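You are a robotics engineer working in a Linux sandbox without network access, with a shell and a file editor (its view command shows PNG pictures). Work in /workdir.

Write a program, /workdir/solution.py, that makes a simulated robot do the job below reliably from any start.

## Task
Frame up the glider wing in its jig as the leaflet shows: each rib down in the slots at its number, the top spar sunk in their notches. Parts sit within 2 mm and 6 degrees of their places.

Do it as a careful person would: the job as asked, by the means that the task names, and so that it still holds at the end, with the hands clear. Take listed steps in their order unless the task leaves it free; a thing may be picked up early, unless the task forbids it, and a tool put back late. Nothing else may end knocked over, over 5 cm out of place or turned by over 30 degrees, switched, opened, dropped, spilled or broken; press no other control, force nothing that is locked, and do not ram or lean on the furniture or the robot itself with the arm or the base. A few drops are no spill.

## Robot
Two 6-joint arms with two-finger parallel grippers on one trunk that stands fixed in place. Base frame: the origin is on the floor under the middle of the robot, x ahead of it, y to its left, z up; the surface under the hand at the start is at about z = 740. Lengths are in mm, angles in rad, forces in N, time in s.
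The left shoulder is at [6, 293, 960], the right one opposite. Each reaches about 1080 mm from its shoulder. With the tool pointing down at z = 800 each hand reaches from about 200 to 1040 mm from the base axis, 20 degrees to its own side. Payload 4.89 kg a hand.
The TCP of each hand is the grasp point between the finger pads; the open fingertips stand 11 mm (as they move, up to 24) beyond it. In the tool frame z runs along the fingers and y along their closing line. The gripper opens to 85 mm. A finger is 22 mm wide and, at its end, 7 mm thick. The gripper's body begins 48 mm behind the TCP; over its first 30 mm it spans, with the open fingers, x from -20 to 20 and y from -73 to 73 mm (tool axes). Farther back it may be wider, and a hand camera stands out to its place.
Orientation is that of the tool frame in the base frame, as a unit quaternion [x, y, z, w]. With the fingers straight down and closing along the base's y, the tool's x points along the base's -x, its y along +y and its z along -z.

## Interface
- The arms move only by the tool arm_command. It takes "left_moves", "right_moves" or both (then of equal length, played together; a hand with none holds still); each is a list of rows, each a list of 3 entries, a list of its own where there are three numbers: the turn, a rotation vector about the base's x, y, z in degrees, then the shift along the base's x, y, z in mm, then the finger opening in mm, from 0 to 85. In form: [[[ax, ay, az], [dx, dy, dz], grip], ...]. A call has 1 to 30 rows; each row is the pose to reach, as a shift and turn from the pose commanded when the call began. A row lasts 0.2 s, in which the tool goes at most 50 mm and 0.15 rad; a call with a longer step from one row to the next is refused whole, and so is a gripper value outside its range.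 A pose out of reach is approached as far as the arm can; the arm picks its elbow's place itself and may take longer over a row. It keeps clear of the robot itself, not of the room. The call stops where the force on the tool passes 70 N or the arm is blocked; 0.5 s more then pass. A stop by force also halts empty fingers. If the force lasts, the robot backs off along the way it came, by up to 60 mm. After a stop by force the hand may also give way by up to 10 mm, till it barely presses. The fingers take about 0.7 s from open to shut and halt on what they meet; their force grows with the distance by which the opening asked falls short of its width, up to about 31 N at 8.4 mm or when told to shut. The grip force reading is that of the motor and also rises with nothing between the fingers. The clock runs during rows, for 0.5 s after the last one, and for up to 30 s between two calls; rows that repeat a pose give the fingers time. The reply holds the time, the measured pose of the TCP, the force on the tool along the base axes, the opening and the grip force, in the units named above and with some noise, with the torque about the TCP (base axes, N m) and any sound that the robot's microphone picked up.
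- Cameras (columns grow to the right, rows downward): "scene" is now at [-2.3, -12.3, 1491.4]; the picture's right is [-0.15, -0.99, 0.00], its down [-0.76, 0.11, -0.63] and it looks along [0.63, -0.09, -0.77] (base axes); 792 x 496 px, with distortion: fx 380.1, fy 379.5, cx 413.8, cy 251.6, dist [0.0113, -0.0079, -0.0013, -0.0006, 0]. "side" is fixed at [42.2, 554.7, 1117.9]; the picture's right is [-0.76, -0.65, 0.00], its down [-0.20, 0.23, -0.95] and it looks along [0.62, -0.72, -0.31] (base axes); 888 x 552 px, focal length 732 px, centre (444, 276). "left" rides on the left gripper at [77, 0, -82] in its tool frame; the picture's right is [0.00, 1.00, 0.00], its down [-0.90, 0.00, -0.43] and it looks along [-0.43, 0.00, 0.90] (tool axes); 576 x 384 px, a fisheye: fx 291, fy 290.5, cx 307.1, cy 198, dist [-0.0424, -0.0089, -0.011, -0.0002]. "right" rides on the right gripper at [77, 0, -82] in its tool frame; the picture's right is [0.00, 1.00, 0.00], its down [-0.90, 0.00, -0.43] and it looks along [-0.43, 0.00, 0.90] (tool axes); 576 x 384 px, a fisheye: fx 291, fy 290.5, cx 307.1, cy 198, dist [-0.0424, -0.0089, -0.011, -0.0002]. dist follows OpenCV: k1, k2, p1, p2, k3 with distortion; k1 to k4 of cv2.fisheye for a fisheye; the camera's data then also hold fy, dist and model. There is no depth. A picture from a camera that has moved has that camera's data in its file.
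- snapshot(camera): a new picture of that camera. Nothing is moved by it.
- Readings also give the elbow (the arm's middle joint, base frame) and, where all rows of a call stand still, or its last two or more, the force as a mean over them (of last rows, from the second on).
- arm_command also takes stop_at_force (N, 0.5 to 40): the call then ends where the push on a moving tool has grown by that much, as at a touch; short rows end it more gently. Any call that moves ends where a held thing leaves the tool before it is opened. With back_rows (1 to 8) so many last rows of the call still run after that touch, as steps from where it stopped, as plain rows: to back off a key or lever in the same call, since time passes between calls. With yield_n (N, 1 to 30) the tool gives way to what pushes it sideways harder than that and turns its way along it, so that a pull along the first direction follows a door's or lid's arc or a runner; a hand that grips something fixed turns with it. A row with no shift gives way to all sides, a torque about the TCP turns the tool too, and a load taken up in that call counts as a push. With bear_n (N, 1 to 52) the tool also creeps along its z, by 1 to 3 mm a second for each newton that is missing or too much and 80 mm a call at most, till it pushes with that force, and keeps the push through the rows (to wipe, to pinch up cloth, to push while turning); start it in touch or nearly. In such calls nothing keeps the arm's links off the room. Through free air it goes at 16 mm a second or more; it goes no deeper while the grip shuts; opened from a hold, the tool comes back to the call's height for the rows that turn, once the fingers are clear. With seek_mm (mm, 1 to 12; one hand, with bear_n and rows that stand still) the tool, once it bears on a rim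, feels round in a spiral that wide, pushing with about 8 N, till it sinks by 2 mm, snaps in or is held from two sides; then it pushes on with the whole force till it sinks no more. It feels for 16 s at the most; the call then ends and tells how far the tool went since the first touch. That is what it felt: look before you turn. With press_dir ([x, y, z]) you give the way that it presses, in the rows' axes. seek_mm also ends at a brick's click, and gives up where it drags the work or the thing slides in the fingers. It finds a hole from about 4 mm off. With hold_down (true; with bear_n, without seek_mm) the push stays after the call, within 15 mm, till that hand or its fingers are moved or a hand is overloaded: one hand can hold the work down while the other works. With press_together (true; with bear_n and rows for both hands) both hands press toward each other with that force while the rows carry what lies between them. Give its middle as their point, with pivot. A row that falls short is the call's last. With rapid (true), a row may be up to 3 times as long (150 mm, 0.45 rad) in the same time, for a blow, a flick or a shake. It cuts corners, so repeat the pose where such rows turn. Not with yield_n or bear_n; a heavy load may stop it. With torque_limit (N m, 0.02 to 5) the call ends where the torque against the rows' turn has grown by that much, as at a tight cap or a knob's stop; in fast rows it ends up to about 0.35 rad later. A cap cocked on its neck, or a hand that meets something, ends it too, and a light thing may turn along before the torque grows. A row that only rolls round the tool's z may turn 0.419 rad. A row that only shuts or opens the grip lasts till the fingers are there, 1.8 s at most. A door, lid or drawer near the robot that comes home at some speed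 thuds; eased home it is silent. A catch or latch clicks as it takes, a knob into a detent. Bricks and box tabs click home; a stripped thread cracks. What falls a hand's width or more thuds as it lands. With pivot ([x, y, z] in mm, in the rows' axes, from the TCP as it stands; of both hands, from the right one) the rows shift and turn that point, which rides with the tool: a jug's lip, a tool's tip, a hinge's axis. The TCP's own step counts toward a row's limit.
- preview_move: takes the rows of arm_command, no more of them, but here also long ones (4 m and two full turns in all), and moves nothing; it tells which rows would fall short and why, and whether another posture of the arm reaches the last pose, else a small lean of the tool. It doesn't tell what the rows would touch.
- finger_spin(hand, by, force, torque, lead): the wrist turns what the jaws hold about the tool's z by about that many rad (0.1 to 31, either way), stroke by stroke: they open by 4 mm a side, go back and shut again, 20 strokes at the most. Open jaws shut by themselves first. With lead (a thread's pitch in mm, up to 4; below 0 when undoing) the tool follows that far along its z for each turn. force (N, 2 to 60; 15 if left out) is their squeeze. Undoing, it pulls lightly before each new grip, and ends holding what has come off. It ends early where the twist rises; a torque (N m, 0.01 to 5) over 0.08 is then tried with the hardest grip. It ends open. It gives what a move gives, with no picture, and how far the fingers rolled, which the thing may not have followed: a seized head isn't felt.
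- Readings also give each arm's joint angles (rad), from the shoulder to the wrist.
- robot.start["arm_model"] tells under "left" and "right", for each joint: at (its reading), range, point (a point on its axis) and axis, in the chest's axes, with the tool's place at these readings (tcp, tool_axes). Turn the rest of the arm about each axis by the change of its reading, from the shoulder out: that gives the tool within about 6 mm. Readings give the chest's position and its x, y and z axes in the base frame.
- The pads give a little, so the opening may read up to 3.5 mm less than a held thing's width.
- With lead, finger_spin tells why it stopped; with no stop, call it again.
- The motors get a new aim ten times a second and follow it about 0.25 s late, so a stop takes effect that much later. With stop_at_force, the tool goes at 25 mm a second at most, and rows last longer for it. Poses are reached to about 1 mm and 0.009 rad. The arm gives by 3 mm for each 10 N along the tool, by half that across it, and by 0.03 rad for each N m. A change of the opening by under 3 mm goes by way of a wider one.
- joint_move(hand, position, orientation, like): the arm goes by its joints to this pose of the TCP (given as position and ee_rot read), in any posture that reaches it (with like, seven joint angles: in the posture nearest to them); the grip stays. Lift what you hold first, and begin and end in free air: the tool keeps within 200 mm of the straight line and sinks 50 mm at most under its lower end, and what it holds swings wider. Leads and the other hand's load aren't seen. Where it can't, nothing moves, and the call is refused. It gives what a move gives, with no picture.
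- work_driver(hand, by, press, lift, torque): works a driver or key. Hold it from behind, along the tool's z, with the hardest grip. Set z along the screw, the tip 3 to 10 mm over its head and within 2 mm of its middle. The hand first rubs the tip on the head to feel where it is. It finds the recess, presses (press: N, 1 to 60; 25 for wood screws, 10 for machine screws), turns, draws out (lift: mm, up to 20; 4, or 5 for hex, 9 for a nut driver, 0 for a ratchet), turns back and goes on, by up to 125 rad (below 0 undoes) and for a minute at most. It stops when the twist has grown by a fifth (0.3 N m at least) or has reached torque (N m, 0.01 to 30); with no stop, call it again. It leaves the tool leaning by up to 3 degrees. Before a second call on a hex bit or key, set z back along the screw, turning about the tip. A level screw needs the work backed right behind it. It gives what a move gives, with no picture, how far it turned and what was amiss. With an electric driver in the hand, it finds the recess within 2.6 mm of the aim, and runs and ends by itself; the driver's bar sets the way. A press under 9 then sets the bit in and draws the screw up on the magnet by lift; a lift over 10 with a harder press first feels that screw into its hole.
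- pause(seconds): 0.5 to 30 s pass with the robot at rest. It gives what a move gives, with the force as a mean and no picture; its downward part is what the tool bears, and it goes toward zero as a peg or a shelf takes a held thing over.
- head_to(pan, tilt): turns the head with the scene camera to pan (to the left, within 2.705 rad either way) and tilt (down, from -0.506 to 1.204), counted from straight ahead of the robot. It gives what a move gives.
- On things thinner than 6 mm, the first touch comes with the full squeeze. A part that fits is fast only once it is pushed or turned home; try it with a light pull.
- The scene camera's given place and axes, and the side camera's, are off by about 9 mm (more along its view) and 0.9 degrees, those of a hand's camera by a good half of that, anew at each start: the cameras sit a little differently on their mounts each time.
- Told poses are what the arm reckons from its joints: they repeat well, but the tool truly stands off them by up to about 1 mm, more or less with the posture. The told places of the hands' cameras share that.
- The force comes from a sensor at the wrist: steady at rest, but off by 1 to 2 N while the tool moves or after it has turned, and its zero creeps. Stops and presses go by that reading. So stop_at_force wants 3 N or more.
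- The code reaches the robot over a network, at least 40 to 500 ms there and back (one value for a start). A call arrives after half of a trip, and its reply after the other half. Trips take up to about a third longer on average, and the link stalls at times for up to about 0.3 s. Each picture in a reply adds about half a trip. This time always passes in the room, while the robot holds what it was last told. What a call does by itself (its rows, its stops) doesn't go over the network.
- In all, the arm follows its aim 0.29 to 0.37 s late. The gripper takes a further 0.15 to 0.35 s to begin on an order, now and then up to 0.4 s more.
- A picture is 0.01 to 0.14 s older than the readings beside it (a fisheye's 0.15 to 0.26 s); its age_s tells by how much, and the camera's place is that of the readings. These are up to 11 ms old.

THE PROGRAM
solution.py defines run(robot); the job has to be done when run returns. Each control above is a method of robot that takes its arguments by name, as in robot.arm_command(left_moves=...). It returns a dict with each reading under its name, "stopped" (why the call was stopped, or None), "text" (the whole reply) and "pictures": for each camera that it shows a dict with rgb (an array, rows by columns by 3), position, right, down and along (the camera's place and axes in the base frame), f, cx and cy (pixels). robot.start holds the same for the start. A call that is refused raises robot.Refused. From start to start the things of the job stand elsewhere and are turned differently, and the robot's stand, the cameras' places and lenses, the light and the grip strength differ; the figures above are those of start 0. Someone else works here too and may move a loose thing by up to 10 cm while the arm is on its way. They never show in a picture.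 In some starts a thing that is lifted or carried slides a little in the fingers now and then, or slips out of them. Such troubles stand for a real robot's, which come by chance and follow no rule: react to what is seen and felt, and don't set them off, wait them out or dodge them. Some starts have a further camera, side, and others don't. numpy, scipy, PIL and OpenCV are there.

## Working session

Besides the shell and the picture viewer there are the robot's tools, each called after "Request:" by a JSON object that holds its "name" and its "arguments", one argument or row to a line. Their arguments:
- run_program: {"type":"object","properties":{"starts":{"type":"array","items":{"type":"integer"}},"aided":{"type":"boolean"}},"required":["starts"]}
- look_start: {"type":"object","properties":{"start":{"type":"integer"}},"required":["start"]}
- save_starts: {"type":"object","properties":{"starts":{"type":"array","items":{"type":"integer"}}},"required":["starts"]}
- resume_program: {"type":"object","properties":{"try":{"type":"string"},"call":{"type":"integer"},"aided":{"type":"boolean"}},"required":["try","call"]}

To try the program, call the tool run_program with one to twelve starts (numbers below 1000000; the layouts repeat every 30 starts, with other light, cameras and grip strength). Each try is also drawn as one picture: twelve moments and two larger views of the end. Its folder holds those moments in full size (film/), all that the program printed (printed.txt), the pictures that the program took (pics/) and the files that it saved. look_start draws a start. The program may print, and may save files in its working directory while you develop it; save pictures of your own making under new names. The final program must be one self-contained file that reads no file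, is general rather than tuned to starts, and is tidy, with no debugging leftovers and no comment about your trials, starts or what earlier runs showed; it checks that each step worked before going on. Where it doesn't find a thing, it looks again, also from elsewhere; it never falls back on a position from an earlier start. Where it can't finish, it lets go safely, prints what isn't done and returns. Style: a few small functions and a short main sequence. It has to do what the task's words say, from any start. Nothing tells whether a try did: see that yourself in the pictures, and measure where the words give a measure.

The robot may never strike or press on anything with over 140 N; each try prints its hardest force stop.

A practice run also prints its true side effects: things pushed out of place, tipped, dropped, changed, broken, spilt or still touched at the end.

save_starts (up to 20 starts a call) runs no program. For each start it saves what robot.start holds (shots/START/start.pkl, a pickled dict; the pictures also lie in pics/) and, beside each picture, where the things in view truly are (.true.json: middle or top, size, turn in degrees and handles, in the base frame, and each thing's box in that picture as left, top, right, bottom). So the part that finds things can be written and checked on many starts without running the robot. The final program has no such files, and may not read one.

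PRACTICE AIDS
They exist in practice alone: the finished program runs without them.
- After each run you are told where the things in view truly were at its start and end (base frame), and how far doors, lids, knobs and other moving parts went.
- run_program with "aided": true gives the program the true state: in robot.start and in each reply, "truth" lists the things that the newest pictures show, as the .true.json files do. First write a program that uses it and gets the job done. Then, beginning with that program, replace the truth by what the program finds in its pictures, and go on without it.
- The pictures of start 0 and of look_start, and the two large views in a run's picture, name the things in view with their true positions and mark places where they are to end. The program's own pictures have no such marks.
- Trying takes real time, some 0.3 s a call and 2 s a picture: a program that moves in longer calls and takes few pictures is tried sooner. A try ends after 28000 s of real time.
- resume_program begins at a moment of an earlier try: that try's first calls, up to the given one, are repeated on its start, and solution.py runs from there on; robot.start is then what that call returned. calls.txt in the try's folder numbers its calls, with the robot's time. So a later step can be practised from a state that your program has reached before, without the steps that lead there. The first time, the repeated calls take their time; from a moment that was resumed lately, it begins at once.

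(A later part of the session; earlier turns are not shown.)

View /workdir/pics/a.png

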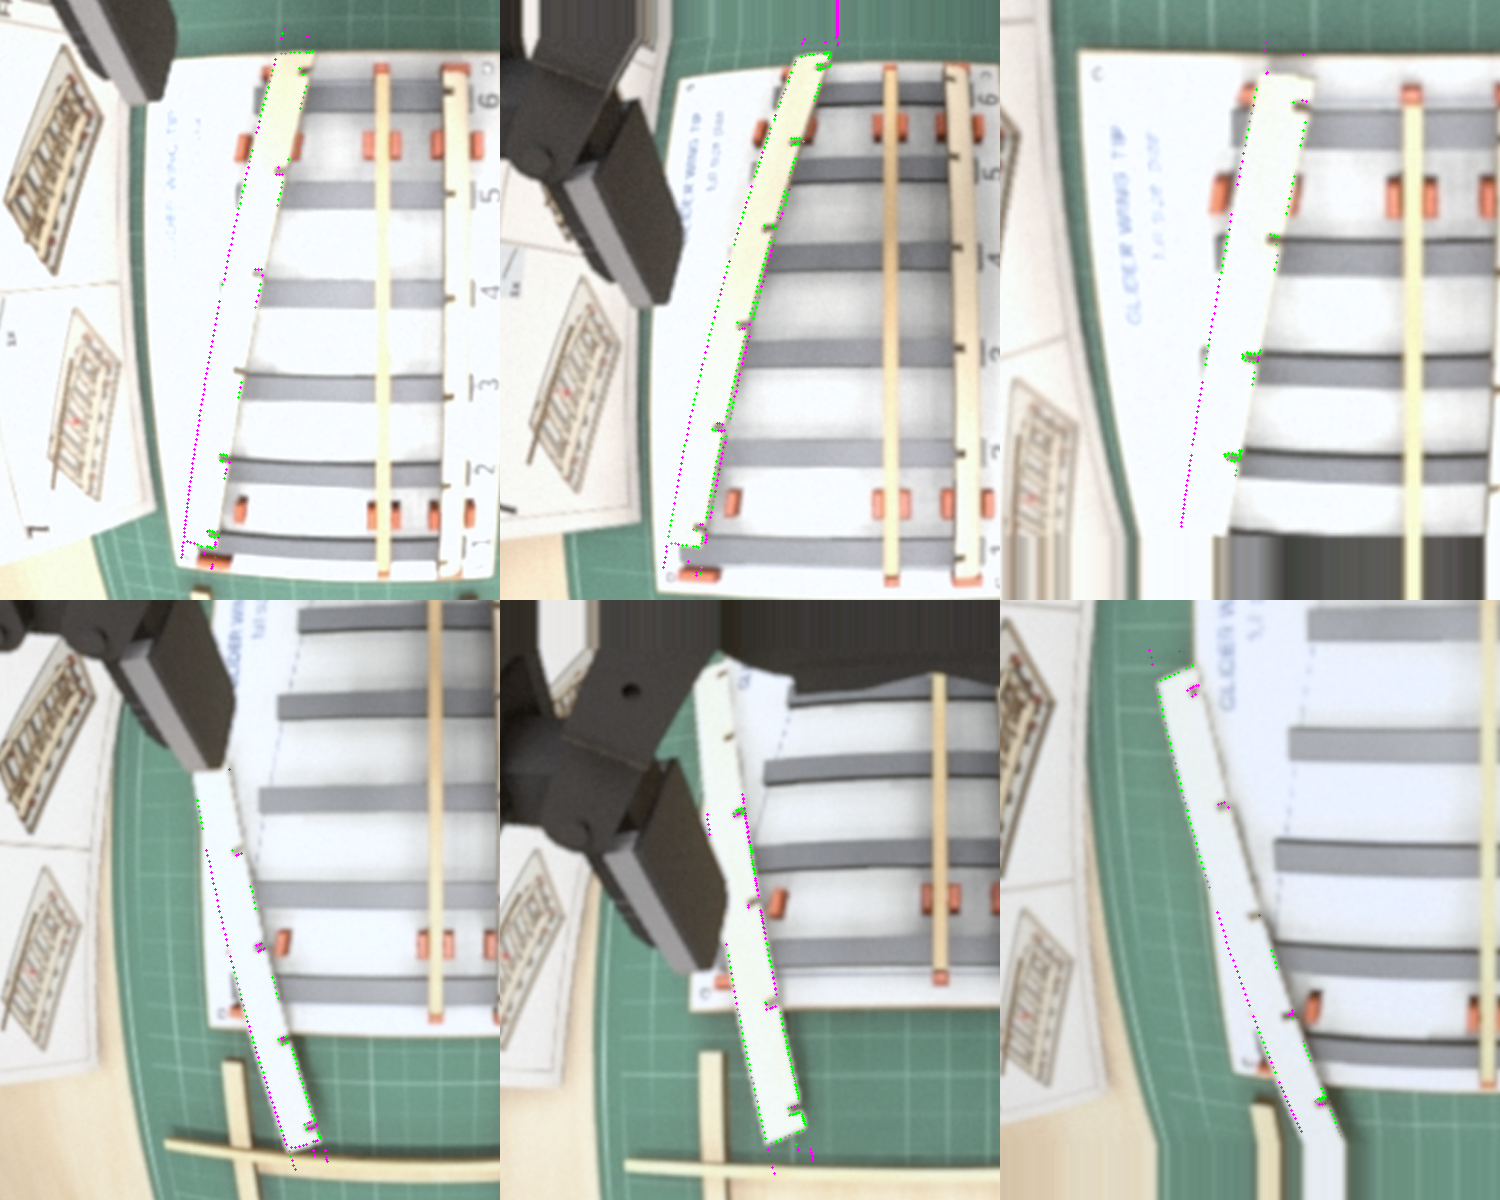

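```bash
cd /workdir && cat build.sh && wc src/*.py && cat ed.py && cat src/f_work.py
```

```text
cat src/[a-y]_*.py $1 src/z_dev.py > solution.py; python3 -c "import solution"
   85   270  2139 src/a_geom.py
  183  1294  9044 src/b_model.py
  159  1015  8835 src/c_see.py
  198  1371 10677 src/c_zfit.py
   16   144  1007 src/c_zz.py
  105   488  4490 src/d_arm.py
  295  1782 13977 src/e_bench.py
  376  2131 16876 src/f_work.py
   47   353  2613 src/z_dev.py
 1464  8848 69658 total
def sub(f,a,b):
    import glob
    f=glob.glob('/workdir/src/'+f+'*')[0]; s=open(f).read(); assert a in s,a; open(f,'w').write(s.replace(a,b))
def between(f,a,b,new):
    import glob
    f=glob.glob('/workdir/src/'+f+'*')[0]; s=open(f).read(); i=s.index(a); j=s.index(b,i) if b else len(s); open(f,'w').write(s[:i]+new+s[j:])
# ---------------------------------------------------------------- picking up

# The tool's pose in the part's frame before and after the fingers have squared the part, the part's width there,
# the opening beforehand, the way from the part's middle and how much deeper the fingers may feel their way.
Grip = namedtuple("Grip", "pose squared width opening along spare")


def grips(part, pose, rolls=(0, 90, -90, 180), leans=(0, -12, 12, -24, 24), near=0, within=0.45):
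    """Ways to grip the part as it lies, best first: deep, wide open, upright and near the wanted spot."""
    def cost(choice):
        roll, lean, along, depth, slack = choice
        upright = abs(lean) / 4 + tilt(roll, lean) / 5 + 2 * bool(roll)
        return upright + abs(along - near) / 8 + 1.5 * depth - slack + 6 * sum(abs(along - x) < 25 for x in part.missed)

    def tilt(roll, lean):
        return abs((lying_roll - roll + lean + 180) % 360 - 180)

    lying_roll, spots = roll_of(pose), [x for x in range(-120, 121, 10) if abs(x) <= within * part.length]
    for roll, lean, along, depth, slack in sorted(product(rolls, leans, spots, (-3, 0, 2.5), (12, 7, 4)), key=cost):
        if tilt(roll, lean) > 48:
            continue
        section = apply(turn(x=roll), part.shape.points[abs(part.shape.points[:, 0] - part.middle[0] - along) < 11])
        low, high = section.min(0), section.max(0)
        tip = part.tip_z + depth + 3 if not roll else low[2] + depth
        width = high[1] - low[1]
        frame = shift(part.middle[0] + along, low[1] + width / 2, tip)
        if tip < high[2] - 10 or apply(inv(frame @ turn(x=lean)), section)[:, 2].min() > -1:
            for end in (0, 180):
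                tool = turn(z=end) @ shift(z=fingertip(width)) @ DOWN
                leaning, squared = (turn(x=-roll) @ frame @ turn(x=angle) @ tool for angle in (lean, 0))
                yield Grip(leaning, squared, width, round(width + slack), along, 4 if roll or depth >= 0 else 0.5)


def feasible(bench, arm, part, pose, grip):
    """Whether the arm reaches this grip on the part at this pose, with room for its open fingers."""
    if not arm.reaches(pose @ grip.pose):
        return False
    points = apply(shift(z=3) @ pose @ grip.pose, gripper_shape(grip.opening).points)
    return points[:, 2].min() > bench.table[2, 3] + 1.5 and distance(bench.things(part), points).min() > 1.5


def fitting_grips(bench, part):
    """The grips with which the right hand can put the part in its place."""
    home = bench.jig @ part.home
    return (grip for grip in grips(part, home, (0,), (0,), within=0.25) if feasible(bench, bench.right, part, home, grip))


def first_feasible(bench, arm, part, choices):
    return next((grip for grip in choices if feasible(bench, arm, part, part.pose, grip)), None)


def close_on(bench, arm, part, grip):
    """From just short of the grip, check that the part is still there, go in and close the fingers."""
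    if norm(offset(arm.pose @ shift(z=45), part.pose @ grip.pose)) > 10:
        part.missed.append(grip.along)
        raise Trouble(f"the {arm.side} hand does not get there")
    views, others = [arm.look()], bench.around(part)
    across = np.abs(grip.pose[:3, :3])
    spread = np.r_[across @ (0.1, 1, 0.02), across @ (0.02, 0.02, 0.5)]
    pose = fit(views, part.shape, part.pose, others, (7, 5, 3, 2, 1.5), spread)
    note('pick', arm.side, support(views, part.shape, pose, others), 'grip', to_vector(grip.pose @ DOWN), grip.width, grip.opening, pose=pose, part=part, views=views)
    if support(views, part.shape, pose, others) < 0.25:
        raise Trouble("it has been moved")
    part.pose, tool = pose, pose @ grip.pose
    arm.move(tool @ shift(z=-22), 15)
    touched = arm.feel(tool @ shift(z=grip.spare))
    depth = (inv(tool) @ arm.pose)[2, 3]
    if depth > -4:
        if touched:
            arm.move(arm.pose @ shift(z=1.5))  # the fingertips have to bear on the ground to catch a thin edge
        arm.grip(0)
        note('width', arm.width, offset(arm.pose, tool))
        if abs(arm.width - grip.width) < 0.3 * grip.width + 0.5:
            arm.load, arm.in_hand = part, inv(grip.squared @ shift(z=depth))
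            return
        arm.grip(grip.opening)
    arm.move(tool @ shift(z=-40), 10)
    part.missed.append(grip.along)
    raise Trouble("the fingers did not get hold of it")


def pick(bench, arm, part, grip):
    bench.make_way(arm, part.pose @ grip.pose)
    arm.opening = grip.opening
    bench.travel(arm, part.pose @ grip.pose @ shift(z=-45))
    close_on(bench, arm, part, grip)
    arm.move(shift(z=35) @ arm.pose, 10)


def let_go(arm, retreat=35):
    part, arm.load = arm.load, None
    part.pose = arm.pose @ arm.in_hand
    arm.grip(arm.width + 8)
    arm.move(arm.pose @ shift(z=-retreat), retreat / 4)


def lay_out(bench, arm):
    """Put the held part down in the open in front of the jig, where both hands reach it."""
    part = arm.load
    tool = turn(z=90 if yaw_and_lean(arm.pose)[0] > 0 else -90) @ DOWN
    corners = apply(tool @ arm.in_hand, part.shape.corners)
    tool = shift(*-corners.mean(0)[:2], -corners[:, 2].min()) @ tool
    tools = [bench.table @ shift(x, y) @ tool for x in (-115, -160, -200) for y in (70, -40)]
    tool = next((tool for tool in tools if bench.clear(arm, tool, 8)), tools[-1])
    bench.park(bench.left if arm is bench.right else bench.right)
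    bench.travel(arm, shift(z=30) @ tool)
    arm.feel(shift(z=2) @ tool, 4)
    let_go(arm)


def grip_beside(bench, part, along):
    """A grip for fitting the part that keeps clear of fingers that hold it this far from its middle."""
    return next((grip for grip in fitting_grips(bench, part) if abs(grip.along - along) > 28), None)


ASIDE = shift(550, -330, 1050) @ DOWN  # from here the right hand can lean far over without the arm folding up


def offer(bench, part):
    """Hold the part out to the right hand and measure it with that hand's camera; tell whether it is turned as meant."""
    left, right = bench.arms
    roll = roll_of(DOWN @ left.in_hand)
    spot = [np.interp(abs(roll), (90, 180), span) for span in ((450, 510), (-20, 230), (1020, 1090))]
    frame = shift(*spot) @ turn(z=-45 if roll > 0 else 135) @ turn(x=roll / 2)
    bench.travel(left, frame @ shift(*-part.middle) @ inv(left.in_hand))
    note('present', roll, offset(left.pose @ left.in_hand @ shift(*part.middle), frame), left.read('joint angles'))
    bench.travel(right, ASIDE)
    views, right.opening = [], 85
    for side in (-45, 45):
        bench.travel(right, frame @ shift(0, side, 135) @ DOWN)
        views.append(right.look())
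    left.check_load()
    twisted = (left.pose @ left.in_hand @ part.twist(angle) for angle in (0, -25, 25, -50, 50, -75, 75))
    found = best((refit(bench, part, views, guess, 20) for guess in twisted), 0.65)
    score, part.pose = polish(bench, part, views, *found)
    note('offered', score, to_vector(inv(left.pose @ left.in_hand) @ part.pose), pose=part.pose, part=part, views=views)
    if score < 0.35:
        raise Trouble("it cannot be made out in the fingers")
    left.in_hand = inv(left.pose) @ part.pose
    return norm(offset(part.pose, frame)[3:]) < 15


def hand_over(bench, part):
    """Pass a part that lay on its side or back from the left hand to the right, which grips it from above."""
    left, right = bench.arms
    offered = offer(bench, part)
    if not offered:
        bench.travel(right, ASIDE)
        offered = offer(bench, part)
    grip = grip_beside(bench, part, apply(inv(left.in_hand), (0, 0, 15))[0] - part.middle[0])
    if not (offered and grip):
        raise Trouble("it cannot be passed to the other hand")
    right.opening = grip.opening + 8
    try:
        right.move(part.pose @ grip.pose @ shift(z=-45), 25)
        close_on(bench, right, part, grip._replace(opening=right.opening))
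        note('taken', right.read('joint angles'), right.read('force'))
        let_go(left, 100)
    finally:
        right.move(right.pose @ shift(z=-80), 25)
    bench.park(left)


def take(bench, part):
    """Get the part into the right hand, held so that it can go into its place; or lay it out for that."""
    left, right = bench.arms
    if abs(roll_of(part.pose)) < 45:
        grip = first_feasible(bench, right, part, fitting_grips(bench, part))
        if grip:
            return pick(bench, right, part, grip)
    elif apply(part.pose, part.middle)[1] > bench.jig[1, 3] - 200:
        sideways = grips(part, part.pose, (90, -90, 180), near=-25)
        grip = first_feasible(bench, left, part, (grip for grip in sideways if abs(grip.along) >= 20))
        if grip and grip_beside(bench, part, grip.along):
            pick(bench, left, part, grip)
            return hand_over(bench, part)
    for arm in (right, left):
        grip = first_feasible(bench, arm, part, grips(part, part.pose))
        if grip:
            pick(bench, arm, part, grip)
            return lay_out(bench, arm)
    raise Trouble("neither hand can grip it where it lies")


# ---------------------------------------------------------------- fitting

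def observe(bench, part):
    """Bring the left hand's camera to where it sees the part's place from the side."""
    frame = shift(*apply(bench.jig @ part.home, part.middle)) @ turn(z=-72 if part.is_rib else -30)
    bench.left.opening = 85
    bench.travel(bench.left, camera_at(frame @ shift(-260, 0, 170), -30))


def place_by_jig(bench, views, others):
    """Correct the views' camera poses by the jig that they show."""
    for view in views:
        in_jig = camera_in_jig(view, bench.jig, others)
        if in_jig is not None:
            view.pose = bench.jig @ in_jig
        else:
            note('no jig')
    return views


def look_at_jig(bench, part):
    """Pictures from both hands, and the things around the part."""
    others = [*bench.things(part), bench.right.solid]
    return place_by_jig(bench, [bench.right.look(), bench.left.look()], [*others, (part.shape, part.pose)]), others


def watch(bench, part):
    """Measure where the held part is; it may have slid or tipped in the fingers."""
    hand = bench.right
    hand.check_load()
    part.pose = hand.pose @ hand.in_hand
    views, others = look_at_jig(bench, part)
    tool = views[0].pose @ views[0].hand[1]

    def slid(pitch, drop):
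        guess = tool @ shift(z=18 + drop) @ turn(y=pitch) @ shift(z=-18) @ hand.in_hand
        score, pose = fit_sliding(views, part.shape, guess, others, 36, (3, 0.4, 2, 0.02, 2, 0.15))
        return score - (0.1 if pitch or drop else 0.03), pose

    stayed = fit(views, part.shape, tool @ hand.in_hand, others, (2.5, 2, 1.5), (0.5, 0.4, 0.5, 0.02, 0.5, 0.15))
    near = best([(support(views, part.shape, stayed, others), stayed), slid(0, 0)])
    score, part.pose = best(chain([near], (slid(*way) for way in product((0, -7, 7, -15, 15), (-4, 4)))), 0.4)
    note('watch', score, 'home', to_vector(inv(bench.jig @ part.home) @ part.pose), 'slid', to_vector(inv(tool @ hand.in_hand) @ part.pose), views=views, part=part, shown=part.pose)
    if score < 0.22:
        raise Trouble("it cannot be made out in the fingers")
    hand.in_hand = inv(tool) @ part.pose


def target(bench, part):
    """The part's place, allowing for where the parts that guide it have come to lie."""
    home = bench.jig @ part.home
    leading, spar, trailing = (other.pose @ inv(bench.jig @ other.home) for other in bench.parts[:3])
    if part is bench.parts[-1]:
        moved = to_vector(inv(home) @ spar @ home)
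        return home @ shift(y=moved[1]) @ turn(z=moved[5])
    if part.is_rib:
        nose, notch, tail = ((inv(home) @ moved @ home)[:3, 3] for moved in (leading, spar, trailing))
        slant = (tail[1] - nose[1]) / part.length
        return home @ shift(notch[0], nose[1] - NOSE_X * slant) @ turn(z=np.degrees(slant))
    return home


def misfit(part, place):
    """The farthest that an end of the part is from that of its place: along, across and up."""
    ends = part.middle + np.outer((-0.5, 0.5), (part.length, 0, 0))
    return np.abs(apply(inv(place) @ part.pose, ends) - ends).max(0)


def line_up(bench, part, place, tolerance):
    """Move the held part to a place in the air, by sight."""
    hand = bench.right
    for _ in range(5):
        if (misfit(part, place) < tolerance).all():
            return
        hand.feel(place @ inv(part.pose) @ hand.pose)
        watch(bench, part)


def lower(bench, part, place):
    """Lower the held part into its guides; a rib's nose is drawn into its slot on the way."""
    hand = bench.right
    poses, holding = [hand.pose], inv(part.pose) @ hand.pose
    for point in [(0.9, 0, 10.5), (-0.7, 0, 9), (-0.4, 0, -0.5)] if part.is_rib else [(0, 0, -0.5)]:
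        poses += path(poses[-1], place @ shift(*point) @ holding, 2)
    hand.follow(poses[1:], stop_at_force=8)
    note('force', hand.read('force'))
    watch(bench, part)


def insert(bench, part):
    """Carry the held part over its place, set it into its guides and let go."""
    hand, place = bench.right, target(bench, part)
    note('target', to_vector(inv(bench.jig @ part.home) @ place))
    if hand.pose[1, 3] < place[1, 3] - 100:
        observe(bench, part)
    bench.travel(hand, place @ shift(z=part.entry + 8 + part.length / 20) @ inv(hand.in_hand))
    observe(bench, part)
    watch(bench, part)
    over = place @ shift(0.9 * part.is_rib, 0, part.entry + 2.5)
    for _ in range(3):
        line_up(bench, part, over, (0.8, 0.7, 1.5))
        lower(bench, part, place)
        if misfit(part, place)[2] < 2.5:
            break
        hand.move(shift(z=over[2, 3] - part.pose[2, 3]) @ hand.pose, 5)
        watch(bench, part)
    else:
        lower(bench, part, place)
    if part is bench.parts[-1]:
        line_up(bench, part, place @ shift(z=0.5), (0.7, 1.5, 2))
    let_go(hand)


def in_place(bench, part):
    """Only the top spar is free to slide lengthwise once it is down; stops hold the other parts."""
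    limits = (1.6 if part is bench.parts[-1] else 3.5, 1.6, 1.6)
    return part.pose is not None and abs(roll_of(part.pose)) < 6 and (misfit(part, bench.jig @ part.home) < limits).all()


def seated(bench, part, views, others):
    """Whether the views show the part in its place."""
    home = bench.jig @ part.home
    poses = [fit(views, part.shape, guess, others, reaches, TIGHT)
             for guess, reaches in ((home, (2.5, 2, 1.5)), (part.pose, (5, 3, 2, 1.5)))]
    score, part.pose = best((support(views, part.shape, pose, others), pose) for pose in poses)
    note('seated' if len(views) == 2 else 'inspected', score, to_vector(inv(home) @ part.pose), misfit(part, home), views=views, part=part, pose=part.pose)
    return score > 0.4 and in_place(bench, part)


def empty_hands(bench):
    bench.check_loads()
    for arm in bench.arms:
        if arm.load:
            lay_out(bench, arm)


def install(bench, part):
    """Find the part and fit it, starting afresh whenever a step goes wrong."""
    for _ in range(10):
        try:
            empty_hands(bench)
            locate(bench, part)
            if in_place(bench, part):
                return
            take(bench, part)
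            if bench.right.load:
                insert(bench, part)
                if seated(bench, part, *look_at_jig(bench, part)):
                    return
        except Trouble as trouble:
            print(f"{part.name}: {trouble}")
            if 'to be seen' in str(trouble): break
    raise Trouble(f"the {part.name} could not be fitted")


def astray(bench, parts):
    """Look the frame over from four sides; tell which of these parts do not sit in their places."""
    middle = bench.jig @ shift(20)
    views = place_by_jig(bench, close_looks(bench, middle) + close_looks(bench, middle @ turn(z=90)), bench.things())
    return [part for part in parts if not seated(bench, part, views, bench.things(part))]


def build(bench):
    """Fit the strips, the ribs and the top spar; go over each of these stages before the next one covers it."""
    for stage in (bench.parts[:3], bench.parts[3:-1], bench.parts[-1:]):
        for part in stage:
            install(bench, part)
        for part in astray(bench, stage):
            install(bench, part)


def withdraw(bench):
    """Put down whatever is held and take both hands away from the work."""
    for step in (empty_hands, lambda bench: bench.park(bench.left), lambda bench: bench.park(bench.right)):
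        try:
            step(bench)
        except Trouble as trouble:
            print(f"While withdrawing: {trouble}")


def run(robot):
    bench = Bench(robot)
    try:
        find_jig(bench)
        survey(bench)
        build(bench)
    except Trouble as trouble:
        missing = ", ".join(part.name for part in bench.parts if not in_place(bench, part))
        print(f"Stopped: {trouble}. Not in place: {missing}.")
    withdraw(bench)
```

```bash
cd /workdir && cat src/e_bench.py
```

```text
# ---------------------------------------------------------------- the bench

class Bench:
    """The two arms and what is known of the things on the table."""

    def __init__(self, robot):
        self.robot = robot
        readings = dict(robot.start)
        self.left, self.right = self.arms = [Arm(robot, side, readings) for side in ("left", "right")]
        self.parts = wing_parts()
        self.jig = shift(z=TABLE_Z + BED_HEIGHT)
        self.fixtures, self.leaflets = [], []
        self.first_views = []

    @property
    def table(self):
        return self.jig @ shift(z=-BED_HEIGHT)

    @property
    def racks(self):
        return [pose for shape, pose in self.fixtures if shape is RACK]

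    def loose(self, but=None):
        lying_about = [part for part in self.parts if part not in (but, self.left.load, self.right.load)]
        return [(part.shape, part.pose) for part in lying_about if part.pose is not None]

    def things(self, but=None):
        return self.fixtures + self.leaflets + self.loose(but)

    def around(self, part):
        """The things around a part, among them a hand that holds it."""
        return self.things(part) + [arm.solid for arm in self.arms if arm.load is part]

    def clear(self, arm, tool, margin=14):
        return not self.fixtures or distance(self.things(), arm.bulk(tool)).min() > margin

    def travel(self, arm, goal):
        """Go up, across and down to the goal, high enough for the hand and its load to clear everything."""
        if norm(offset(arm.pose, goal)) < 3 and abs(arm.width - arm.opening) < 3:
            return
        for height in range(100, 400, 30):
            start, end = (shift(z=max(0, self.table[2, 3] + height - p[2, 3])) @ p for p in (arm.pose, goal))
            if all(self.clear(arm, pose) for pose in path(start, end)):
                break
        if not arm.follow(path(arm.pose, start) + path(start, end) + path(end, goal, 30)):
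            self.check_loads()
            raise Trouble(f"the {arm.side} arm was stopped on its way")

    def check_loads(self):
        for arm in self.arms:
            if arm.load:
                arm.grip(0)

    def make_way(self, arm, tool):
        """Park the other arm unless it is well clear on its own side."""
        other = self.left if arm is self.right else self.right
        if np.sign(other.base[1]) * (other.pose - tool)[1, 3] < 250 or other is self.right:
            self.park(other)

    def look_from(self, arm, tool):
        self.make_way(arm, tool)
        arm.opening = 85
        while not self.clear(arm, tool):
            tool = shift(x=-10, z=15) @ tool
        self.travel(arm, tool)
        return arm.look()

    def park(self, arm):
        side = np.sign(arm.base[1])
        self.travel(arm, shift(*arm.base + (335, 0, 60)) @ turn(z=-30 * side) @ turn(y=-25) @ DOWN)


# ---------------------------------------------------------------- finding things

def glimpse_jig(robot):
    """The jig's rough pose, from the head camera."""
    for pan in (None, 0.0, -0.5, 0.5):
        if pan is not None:
            robot.head_to(pan=pan, tilt=0.9)
        view = View(robot.snapshot(camera="scene")["pictures"]["scene"])
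        score, pose = Plan([view], (650, 0, TABLE_Z + BED_HEIGHT), 450, 750, 3).jig()
        if score > 0.1:
            yield pose


def recognise_jig(view, rough):
    """The camera's pose in the frame of the jig, which is only roughly known."""
    pose = Plan([view], rough[:3, 3], 220, 220, 1.5).jig(heading(rough) + np.arange(-6, 7, 2), 90)[1]
    return camera_in_jig(view, pose, reaches=(8, 6, 4, 3, 2, 1.5), spread=(5, 5, 5, 1, 1, 2))


def calibrate(bench, arm, rough):
    """Look at the jig from several sides to learn how the arm's camera sits and what it takes for white.

    Tell where the arm finds the jig.
    """
    sightings = []
    for yaw, roll, height in ((0, 0, 190), (90, 0, 120), (0, 30, 120), (0, -30, 120), (-90, 0, 120), (-45, 20, 150)):
        view = bench.look_from(arm, shift(*rough[:3, 3] + (0, 0, height)) @ turn(z=yaw) @ turn(x=roll) @ DOWN)
        in_jig = recognise_jig(view, rough)
        if in_jig is not None:
            rough = levelled(view.told @ inv(in_jig))
            paper = np.percentile(Plan([view], apply(rough, (30, 0, -8)), 80, 140, 4).rgb, 65, axis=(0, 1))
            sightings.append((view.told, in_jig, paper))
        if len(sightings) == 5:
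            break
    if len(sightings) < 4:
        return None
    told, seen, papers = zip(*sightings)
    white = np.median(papers, axis=0)
    arm.gains *= max(white.mean(), 180) / white
    arm.mount_error, jig = hand_eye(told, seen)
    note('jig', arm.side, len(told), to_vector(jig), to_vector(arm.mount_error), 100 * arm.gains)
    return jig


def find_jig(bench):
    """Find the jig, and make both arms agree on where it stands."""
    bench.park(bench.left)
    for rough in glimpse_jig(bench.robot):
        by_right = calibrate(bench, bench.right, rough)
        if by_right is not None:
            bench.jig = levelled(by_right)
            by_left = calibrate(bench, bench.left, bench.jig)
            if by_left is not None:
                bench.right.frame, bench.left.frame = bench.jig @ inv(by_right), bench.jig @ inv(by_left)
                bench.fixtures = [(JIG, bench.jig)]
                return
    raise Trouble("the jig is not to be seen")


def sweep(bench, x=0, height=320):
    """Pictures of the whole work area from above."""
    bench.park(bench.left)
    spots = [apply(bench.table, (x, y, height)) for y in np.linspace(-310, 310, 6)]
    return [bench.look_from(bench.right, camera_at(shift(*spot) @ turn(z=-90), 25)) for spot in spots]


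def fixture(bench, shape, views, rough, spread, needed):
    """A list with the best fitting of a fixture's rough poses and of the one known before, if it fits well enough."""
    others = [thing for thing in bench.things() if thing[0] is not shape]
    poses = [fit(views, shape, pose, others, (10, 8, 5, 3, 2), spread) for pose in rough]
    poses += [pose for known, pose in bench.things() if known is shape]
    note('stand', *[support(views, shape, pose, others) for pose in poses])
    score, pose = best((support(views, shape, pose, others), pose) for pose in poses)
    return [(shape, pose)] if score > needed else []


def find_fixtures(bench, views):
    """Find the rack of ribs, the rests under the strips and the leaflet behind them."""
    plan, fixtures = Plan(views, apply(bench.table, (0, 0, 11)), 330, 480, 2), [(JIG, bench.jig)]
    for shape in (RACK, RESTS):
        rough = [plan.stand(shape, fixtures, range(first, first + 45, 3)) for first in range(-21, 150, 45)]
        fixtures += fixture(bench, shape, views, rough, (8, 8, 1, 0.02, 0.02, 3), 0.3)
    bench.fixtures = fixtures
    plan = Plan(views, apply(bench.table, (250, 0, 4)), 200, 450, 3)
    rough = [plan.leaflet(fixtures, tint) for tint in (0, 0.05, 0.1, 0.15)]
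    bench.leaflets = fixture(bench, LEAFLET, views, rough, (5, 5, 1, 1, 0.02, 1), 0.2)
    note('fixtures', *[to_vector(inv(bench.jig) @ p) for _, p in bench.things()[1:4]])


def refit(bench, part, views, guess, travel):
    """Support and pose of a part near a guess; it counts against a pose that it floats or is sunk into something."""
    others, spread = bench.around(part), (5, 3, 3, 3 if part.is_rib else 0.3, 2, 2)
    score, pose = fit_sliding(views, part.shape, guess, others, travel, spread)
    score = min(score, own_support(views, part.shape, pose, others) + 0.1)
    score *= np.interp(wooden(views, part.shape, pose), (0.2, 0.8), (0.4, 1))
    points = apply(pose, part.shape.points)
    gap = min(distance(others, points).min(), points[:, 2].min() - bench.table[2, 3])
    sunk = np.mean(distance(others, points + (0, 0, 1.5)) < -1.2)
    return score - sunk - np.interp(gap, (-8, -2, 3, 12), (0.4, 0, 0, 0.25)), pose


def identify(bench, part, views, frame):
    """Support and pose of the part in the best of the ways in which it can lie along a frame; upright is likeliest."""
    found = []
    for roll, end in product(part.rolls, (0,) if part.shape is SPAR else (0, 180)):
        score, pose = refit(bench, part, views, frame @ turn(z=end) @ part.rolled(roll), part.length / 5 + 10)
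        found.append((score - 0.03 * bool(roll), pose))
    return best(found)


def polish(bench, part, views, score, pose):
    """Tip and nudge the part's pose for as long as that makes it fit clearly better."""
    nudges = [part.twist(angle) for angle in (-24, -12, 12, 24)] + [shift(0, *yz) for yz in product((-3, 3), (-3, 3))]
    while True:
        rival, place = best(refit(bench, part, views, pose @ nudge, 4) for nudge in nudges)
        if rival < score + 0.05:
            return score, pose @ part.twist(-90 * round(roll_of(pose) / 90) if part.shape is SPAR else 0)
        score, pose = rival, place


def in_rack(bench, part, views):
    """Support and pose of a rib in each slot of the rack."""
    others = bench.things(part)
    for rack, slot in product(bench.racks, RACK_SLOTS):
        ways = [rack @ shift(slot, 0, -6) @ turn(z=end) @ part.rolled(0) for end in (90, -90)]
        poses = [fit(views, part.shape, guess, others, (5, 3, 1.5), (2, 1, 0.5, 0.5, 0.2, 0.3)) for guess in ways]
        yield best((support(views, part.shape, pose, others), pose) for pose in poses)


def on_table(bench, part, views, earlier=()):
    """Support and pose of the part on each bar of wood that the views show, or each that is new since earlier ones."""
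    plan = Plan(views, apply(bench.table, (0, 0, 16)), 360, 480, 1.5)
    likeness = plan.changes(earlier, bench.loose(part)) if earlier else plan.wood(bench.loose(part))
    for bar in plan.bars(plan.without(likeness, bench.leaflets), part.length, 15 if part.is_rib else part.width, 7):
        frame = lying(bar, part.length, plan, bench.things(part), bench.table[2, 3])
        nearest = sorted(views, key=lambda view: norm(view.eye - frame[:3, 3]))[:3]
        yield identify(bench, part, nearest, frame)


def survey(bench):
    """Find where everything lies."""
    views = bench.first_views = sweep(bench)
    find_fixtures(bench, views)
    leading, bottom, trailing, *ribs, top = bench.parts
    for part in (bottom, top, trailing, leading):
        score, pose = best(on_table(bench, part, views), 0.65)
        part.pose = pose if score > 0.35 else None
        note(part.name, score, pose=pose, part=part)
    for rack in bench.racks:
        views = close_looks(bench, rack @ turn(z=90))
        matches = [list(in_rack(bench, part, views)) for part in ribs]
        scores = np.array([[score for score, _ in row] for row in matches])
        note('rack', '\n' + str(scores.round(2)))
        for rib, slot in zip(*linear_sum_assignment(scores, maximize=True)):
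            ribs[rib].pose = matches[rib][slot][1] if scores[rib, slot] > 0.4 else None
            note(ribs[rib].name, scores[rib, slot], pose=matches[rib][slot][1], part=ribs[rib])


def close_looks(bench, frame):
    """Two pictures of what lies along the frame's x, one from either side."""
    yaw = (heading(frame) + 70) % 180 - 70
    frame = shift(*frame[:3, 3]) @ turn(z=yaw)
    return [bench.look_from(bench.right, camera_at(frame @ turn(x=roll) @ shift(-60, 0, 215), 12)) for roll in (-24, 24)]


def mistaken(bench, part, views, score, pose):
    """Whether what looks like this rib is another one, which fits better or is known to lie there."""
    for other in bench.parts:
        if part.is_rib and other.is_rib and other is not part:
            rival, place = refit(bench, other, views, pose, 14)
            known = other.pose is not None and misfit(other, place).max() < 3
            if rival > score + (-0.1 if known else 0.08):
                return True
    return False


def confirm(bench, part, guess):
    """Look closely where the part is thought to lie; tell its support and pose."""
    frame = guess @ inv(part.rolled(roll_of(guess)))
    views = close_looks(bench, frame)
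    found = [refit(bench, part, views, guess, 30), identify(bench, part, views, frame)]
    score, pose = polish(bench, part, views, *best(found))
    note('confirm', part.name, score, pose=pose, part=part, views=views)
    return 0 if mistaken(bench, part, views, score, pose) else score, pose


def shortlist(part, found):
    """The best few of the poses found, one for each place."""
    places = []
    for score, pose in sorted(found, key=lambda match: -match[0]):
        note('guess', score, pose=pose, part=part)
        if score > 0.25 and all(norm(apply(pose, part.middle) - apply(other, part.middle)) > 15 for other in places):
            places.append(pose)
    return places[:5]


def guesses(bench, part):
    """Rounds of places to look for a part: where it was, then wherever fresh pictures of the table suggest."""
    yield [] if part.pose is None else [part.pose]
    for x, height in ((0, 320), (-90, 280), (40, 300)):
        views = sweep(bench, x, height)
        find_fixtures(bench, views)
        for other in bench.parts[bench.parts.index(part) + 1:]:
            if other.pose is not None and fit_sliding(views, other.shape, other.pose, bench.things(other), 0, TIGHT)[0] < 0.3:
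                other.pose = None
        racked = [best(in_rack(bench, part, views))] if part.is_rib and bench.racks else []
        if x == 0:
            yield shortlist(part, [*on_table(bench, part, views, bench.first_views), *racked])
        yield shortlist(part, [*on_table(bench, part, views), *racked])


def locate(bench, part):
    """Find the part; the longer the search has taken, the less clearly it needs to show."""
    found = 0, None
    for needed, places in zip((0.55, 0.52, 0.47, 0.42, 0.36), guesses(bench, part)):
        found = best([found, best((confirm(bench, part, place) for place in places), 0.6)])
        if found[0] > needed:
            part.pose = found[1]
            return
    part.pose = None
    raise Trouble("it is not to be seen")
```

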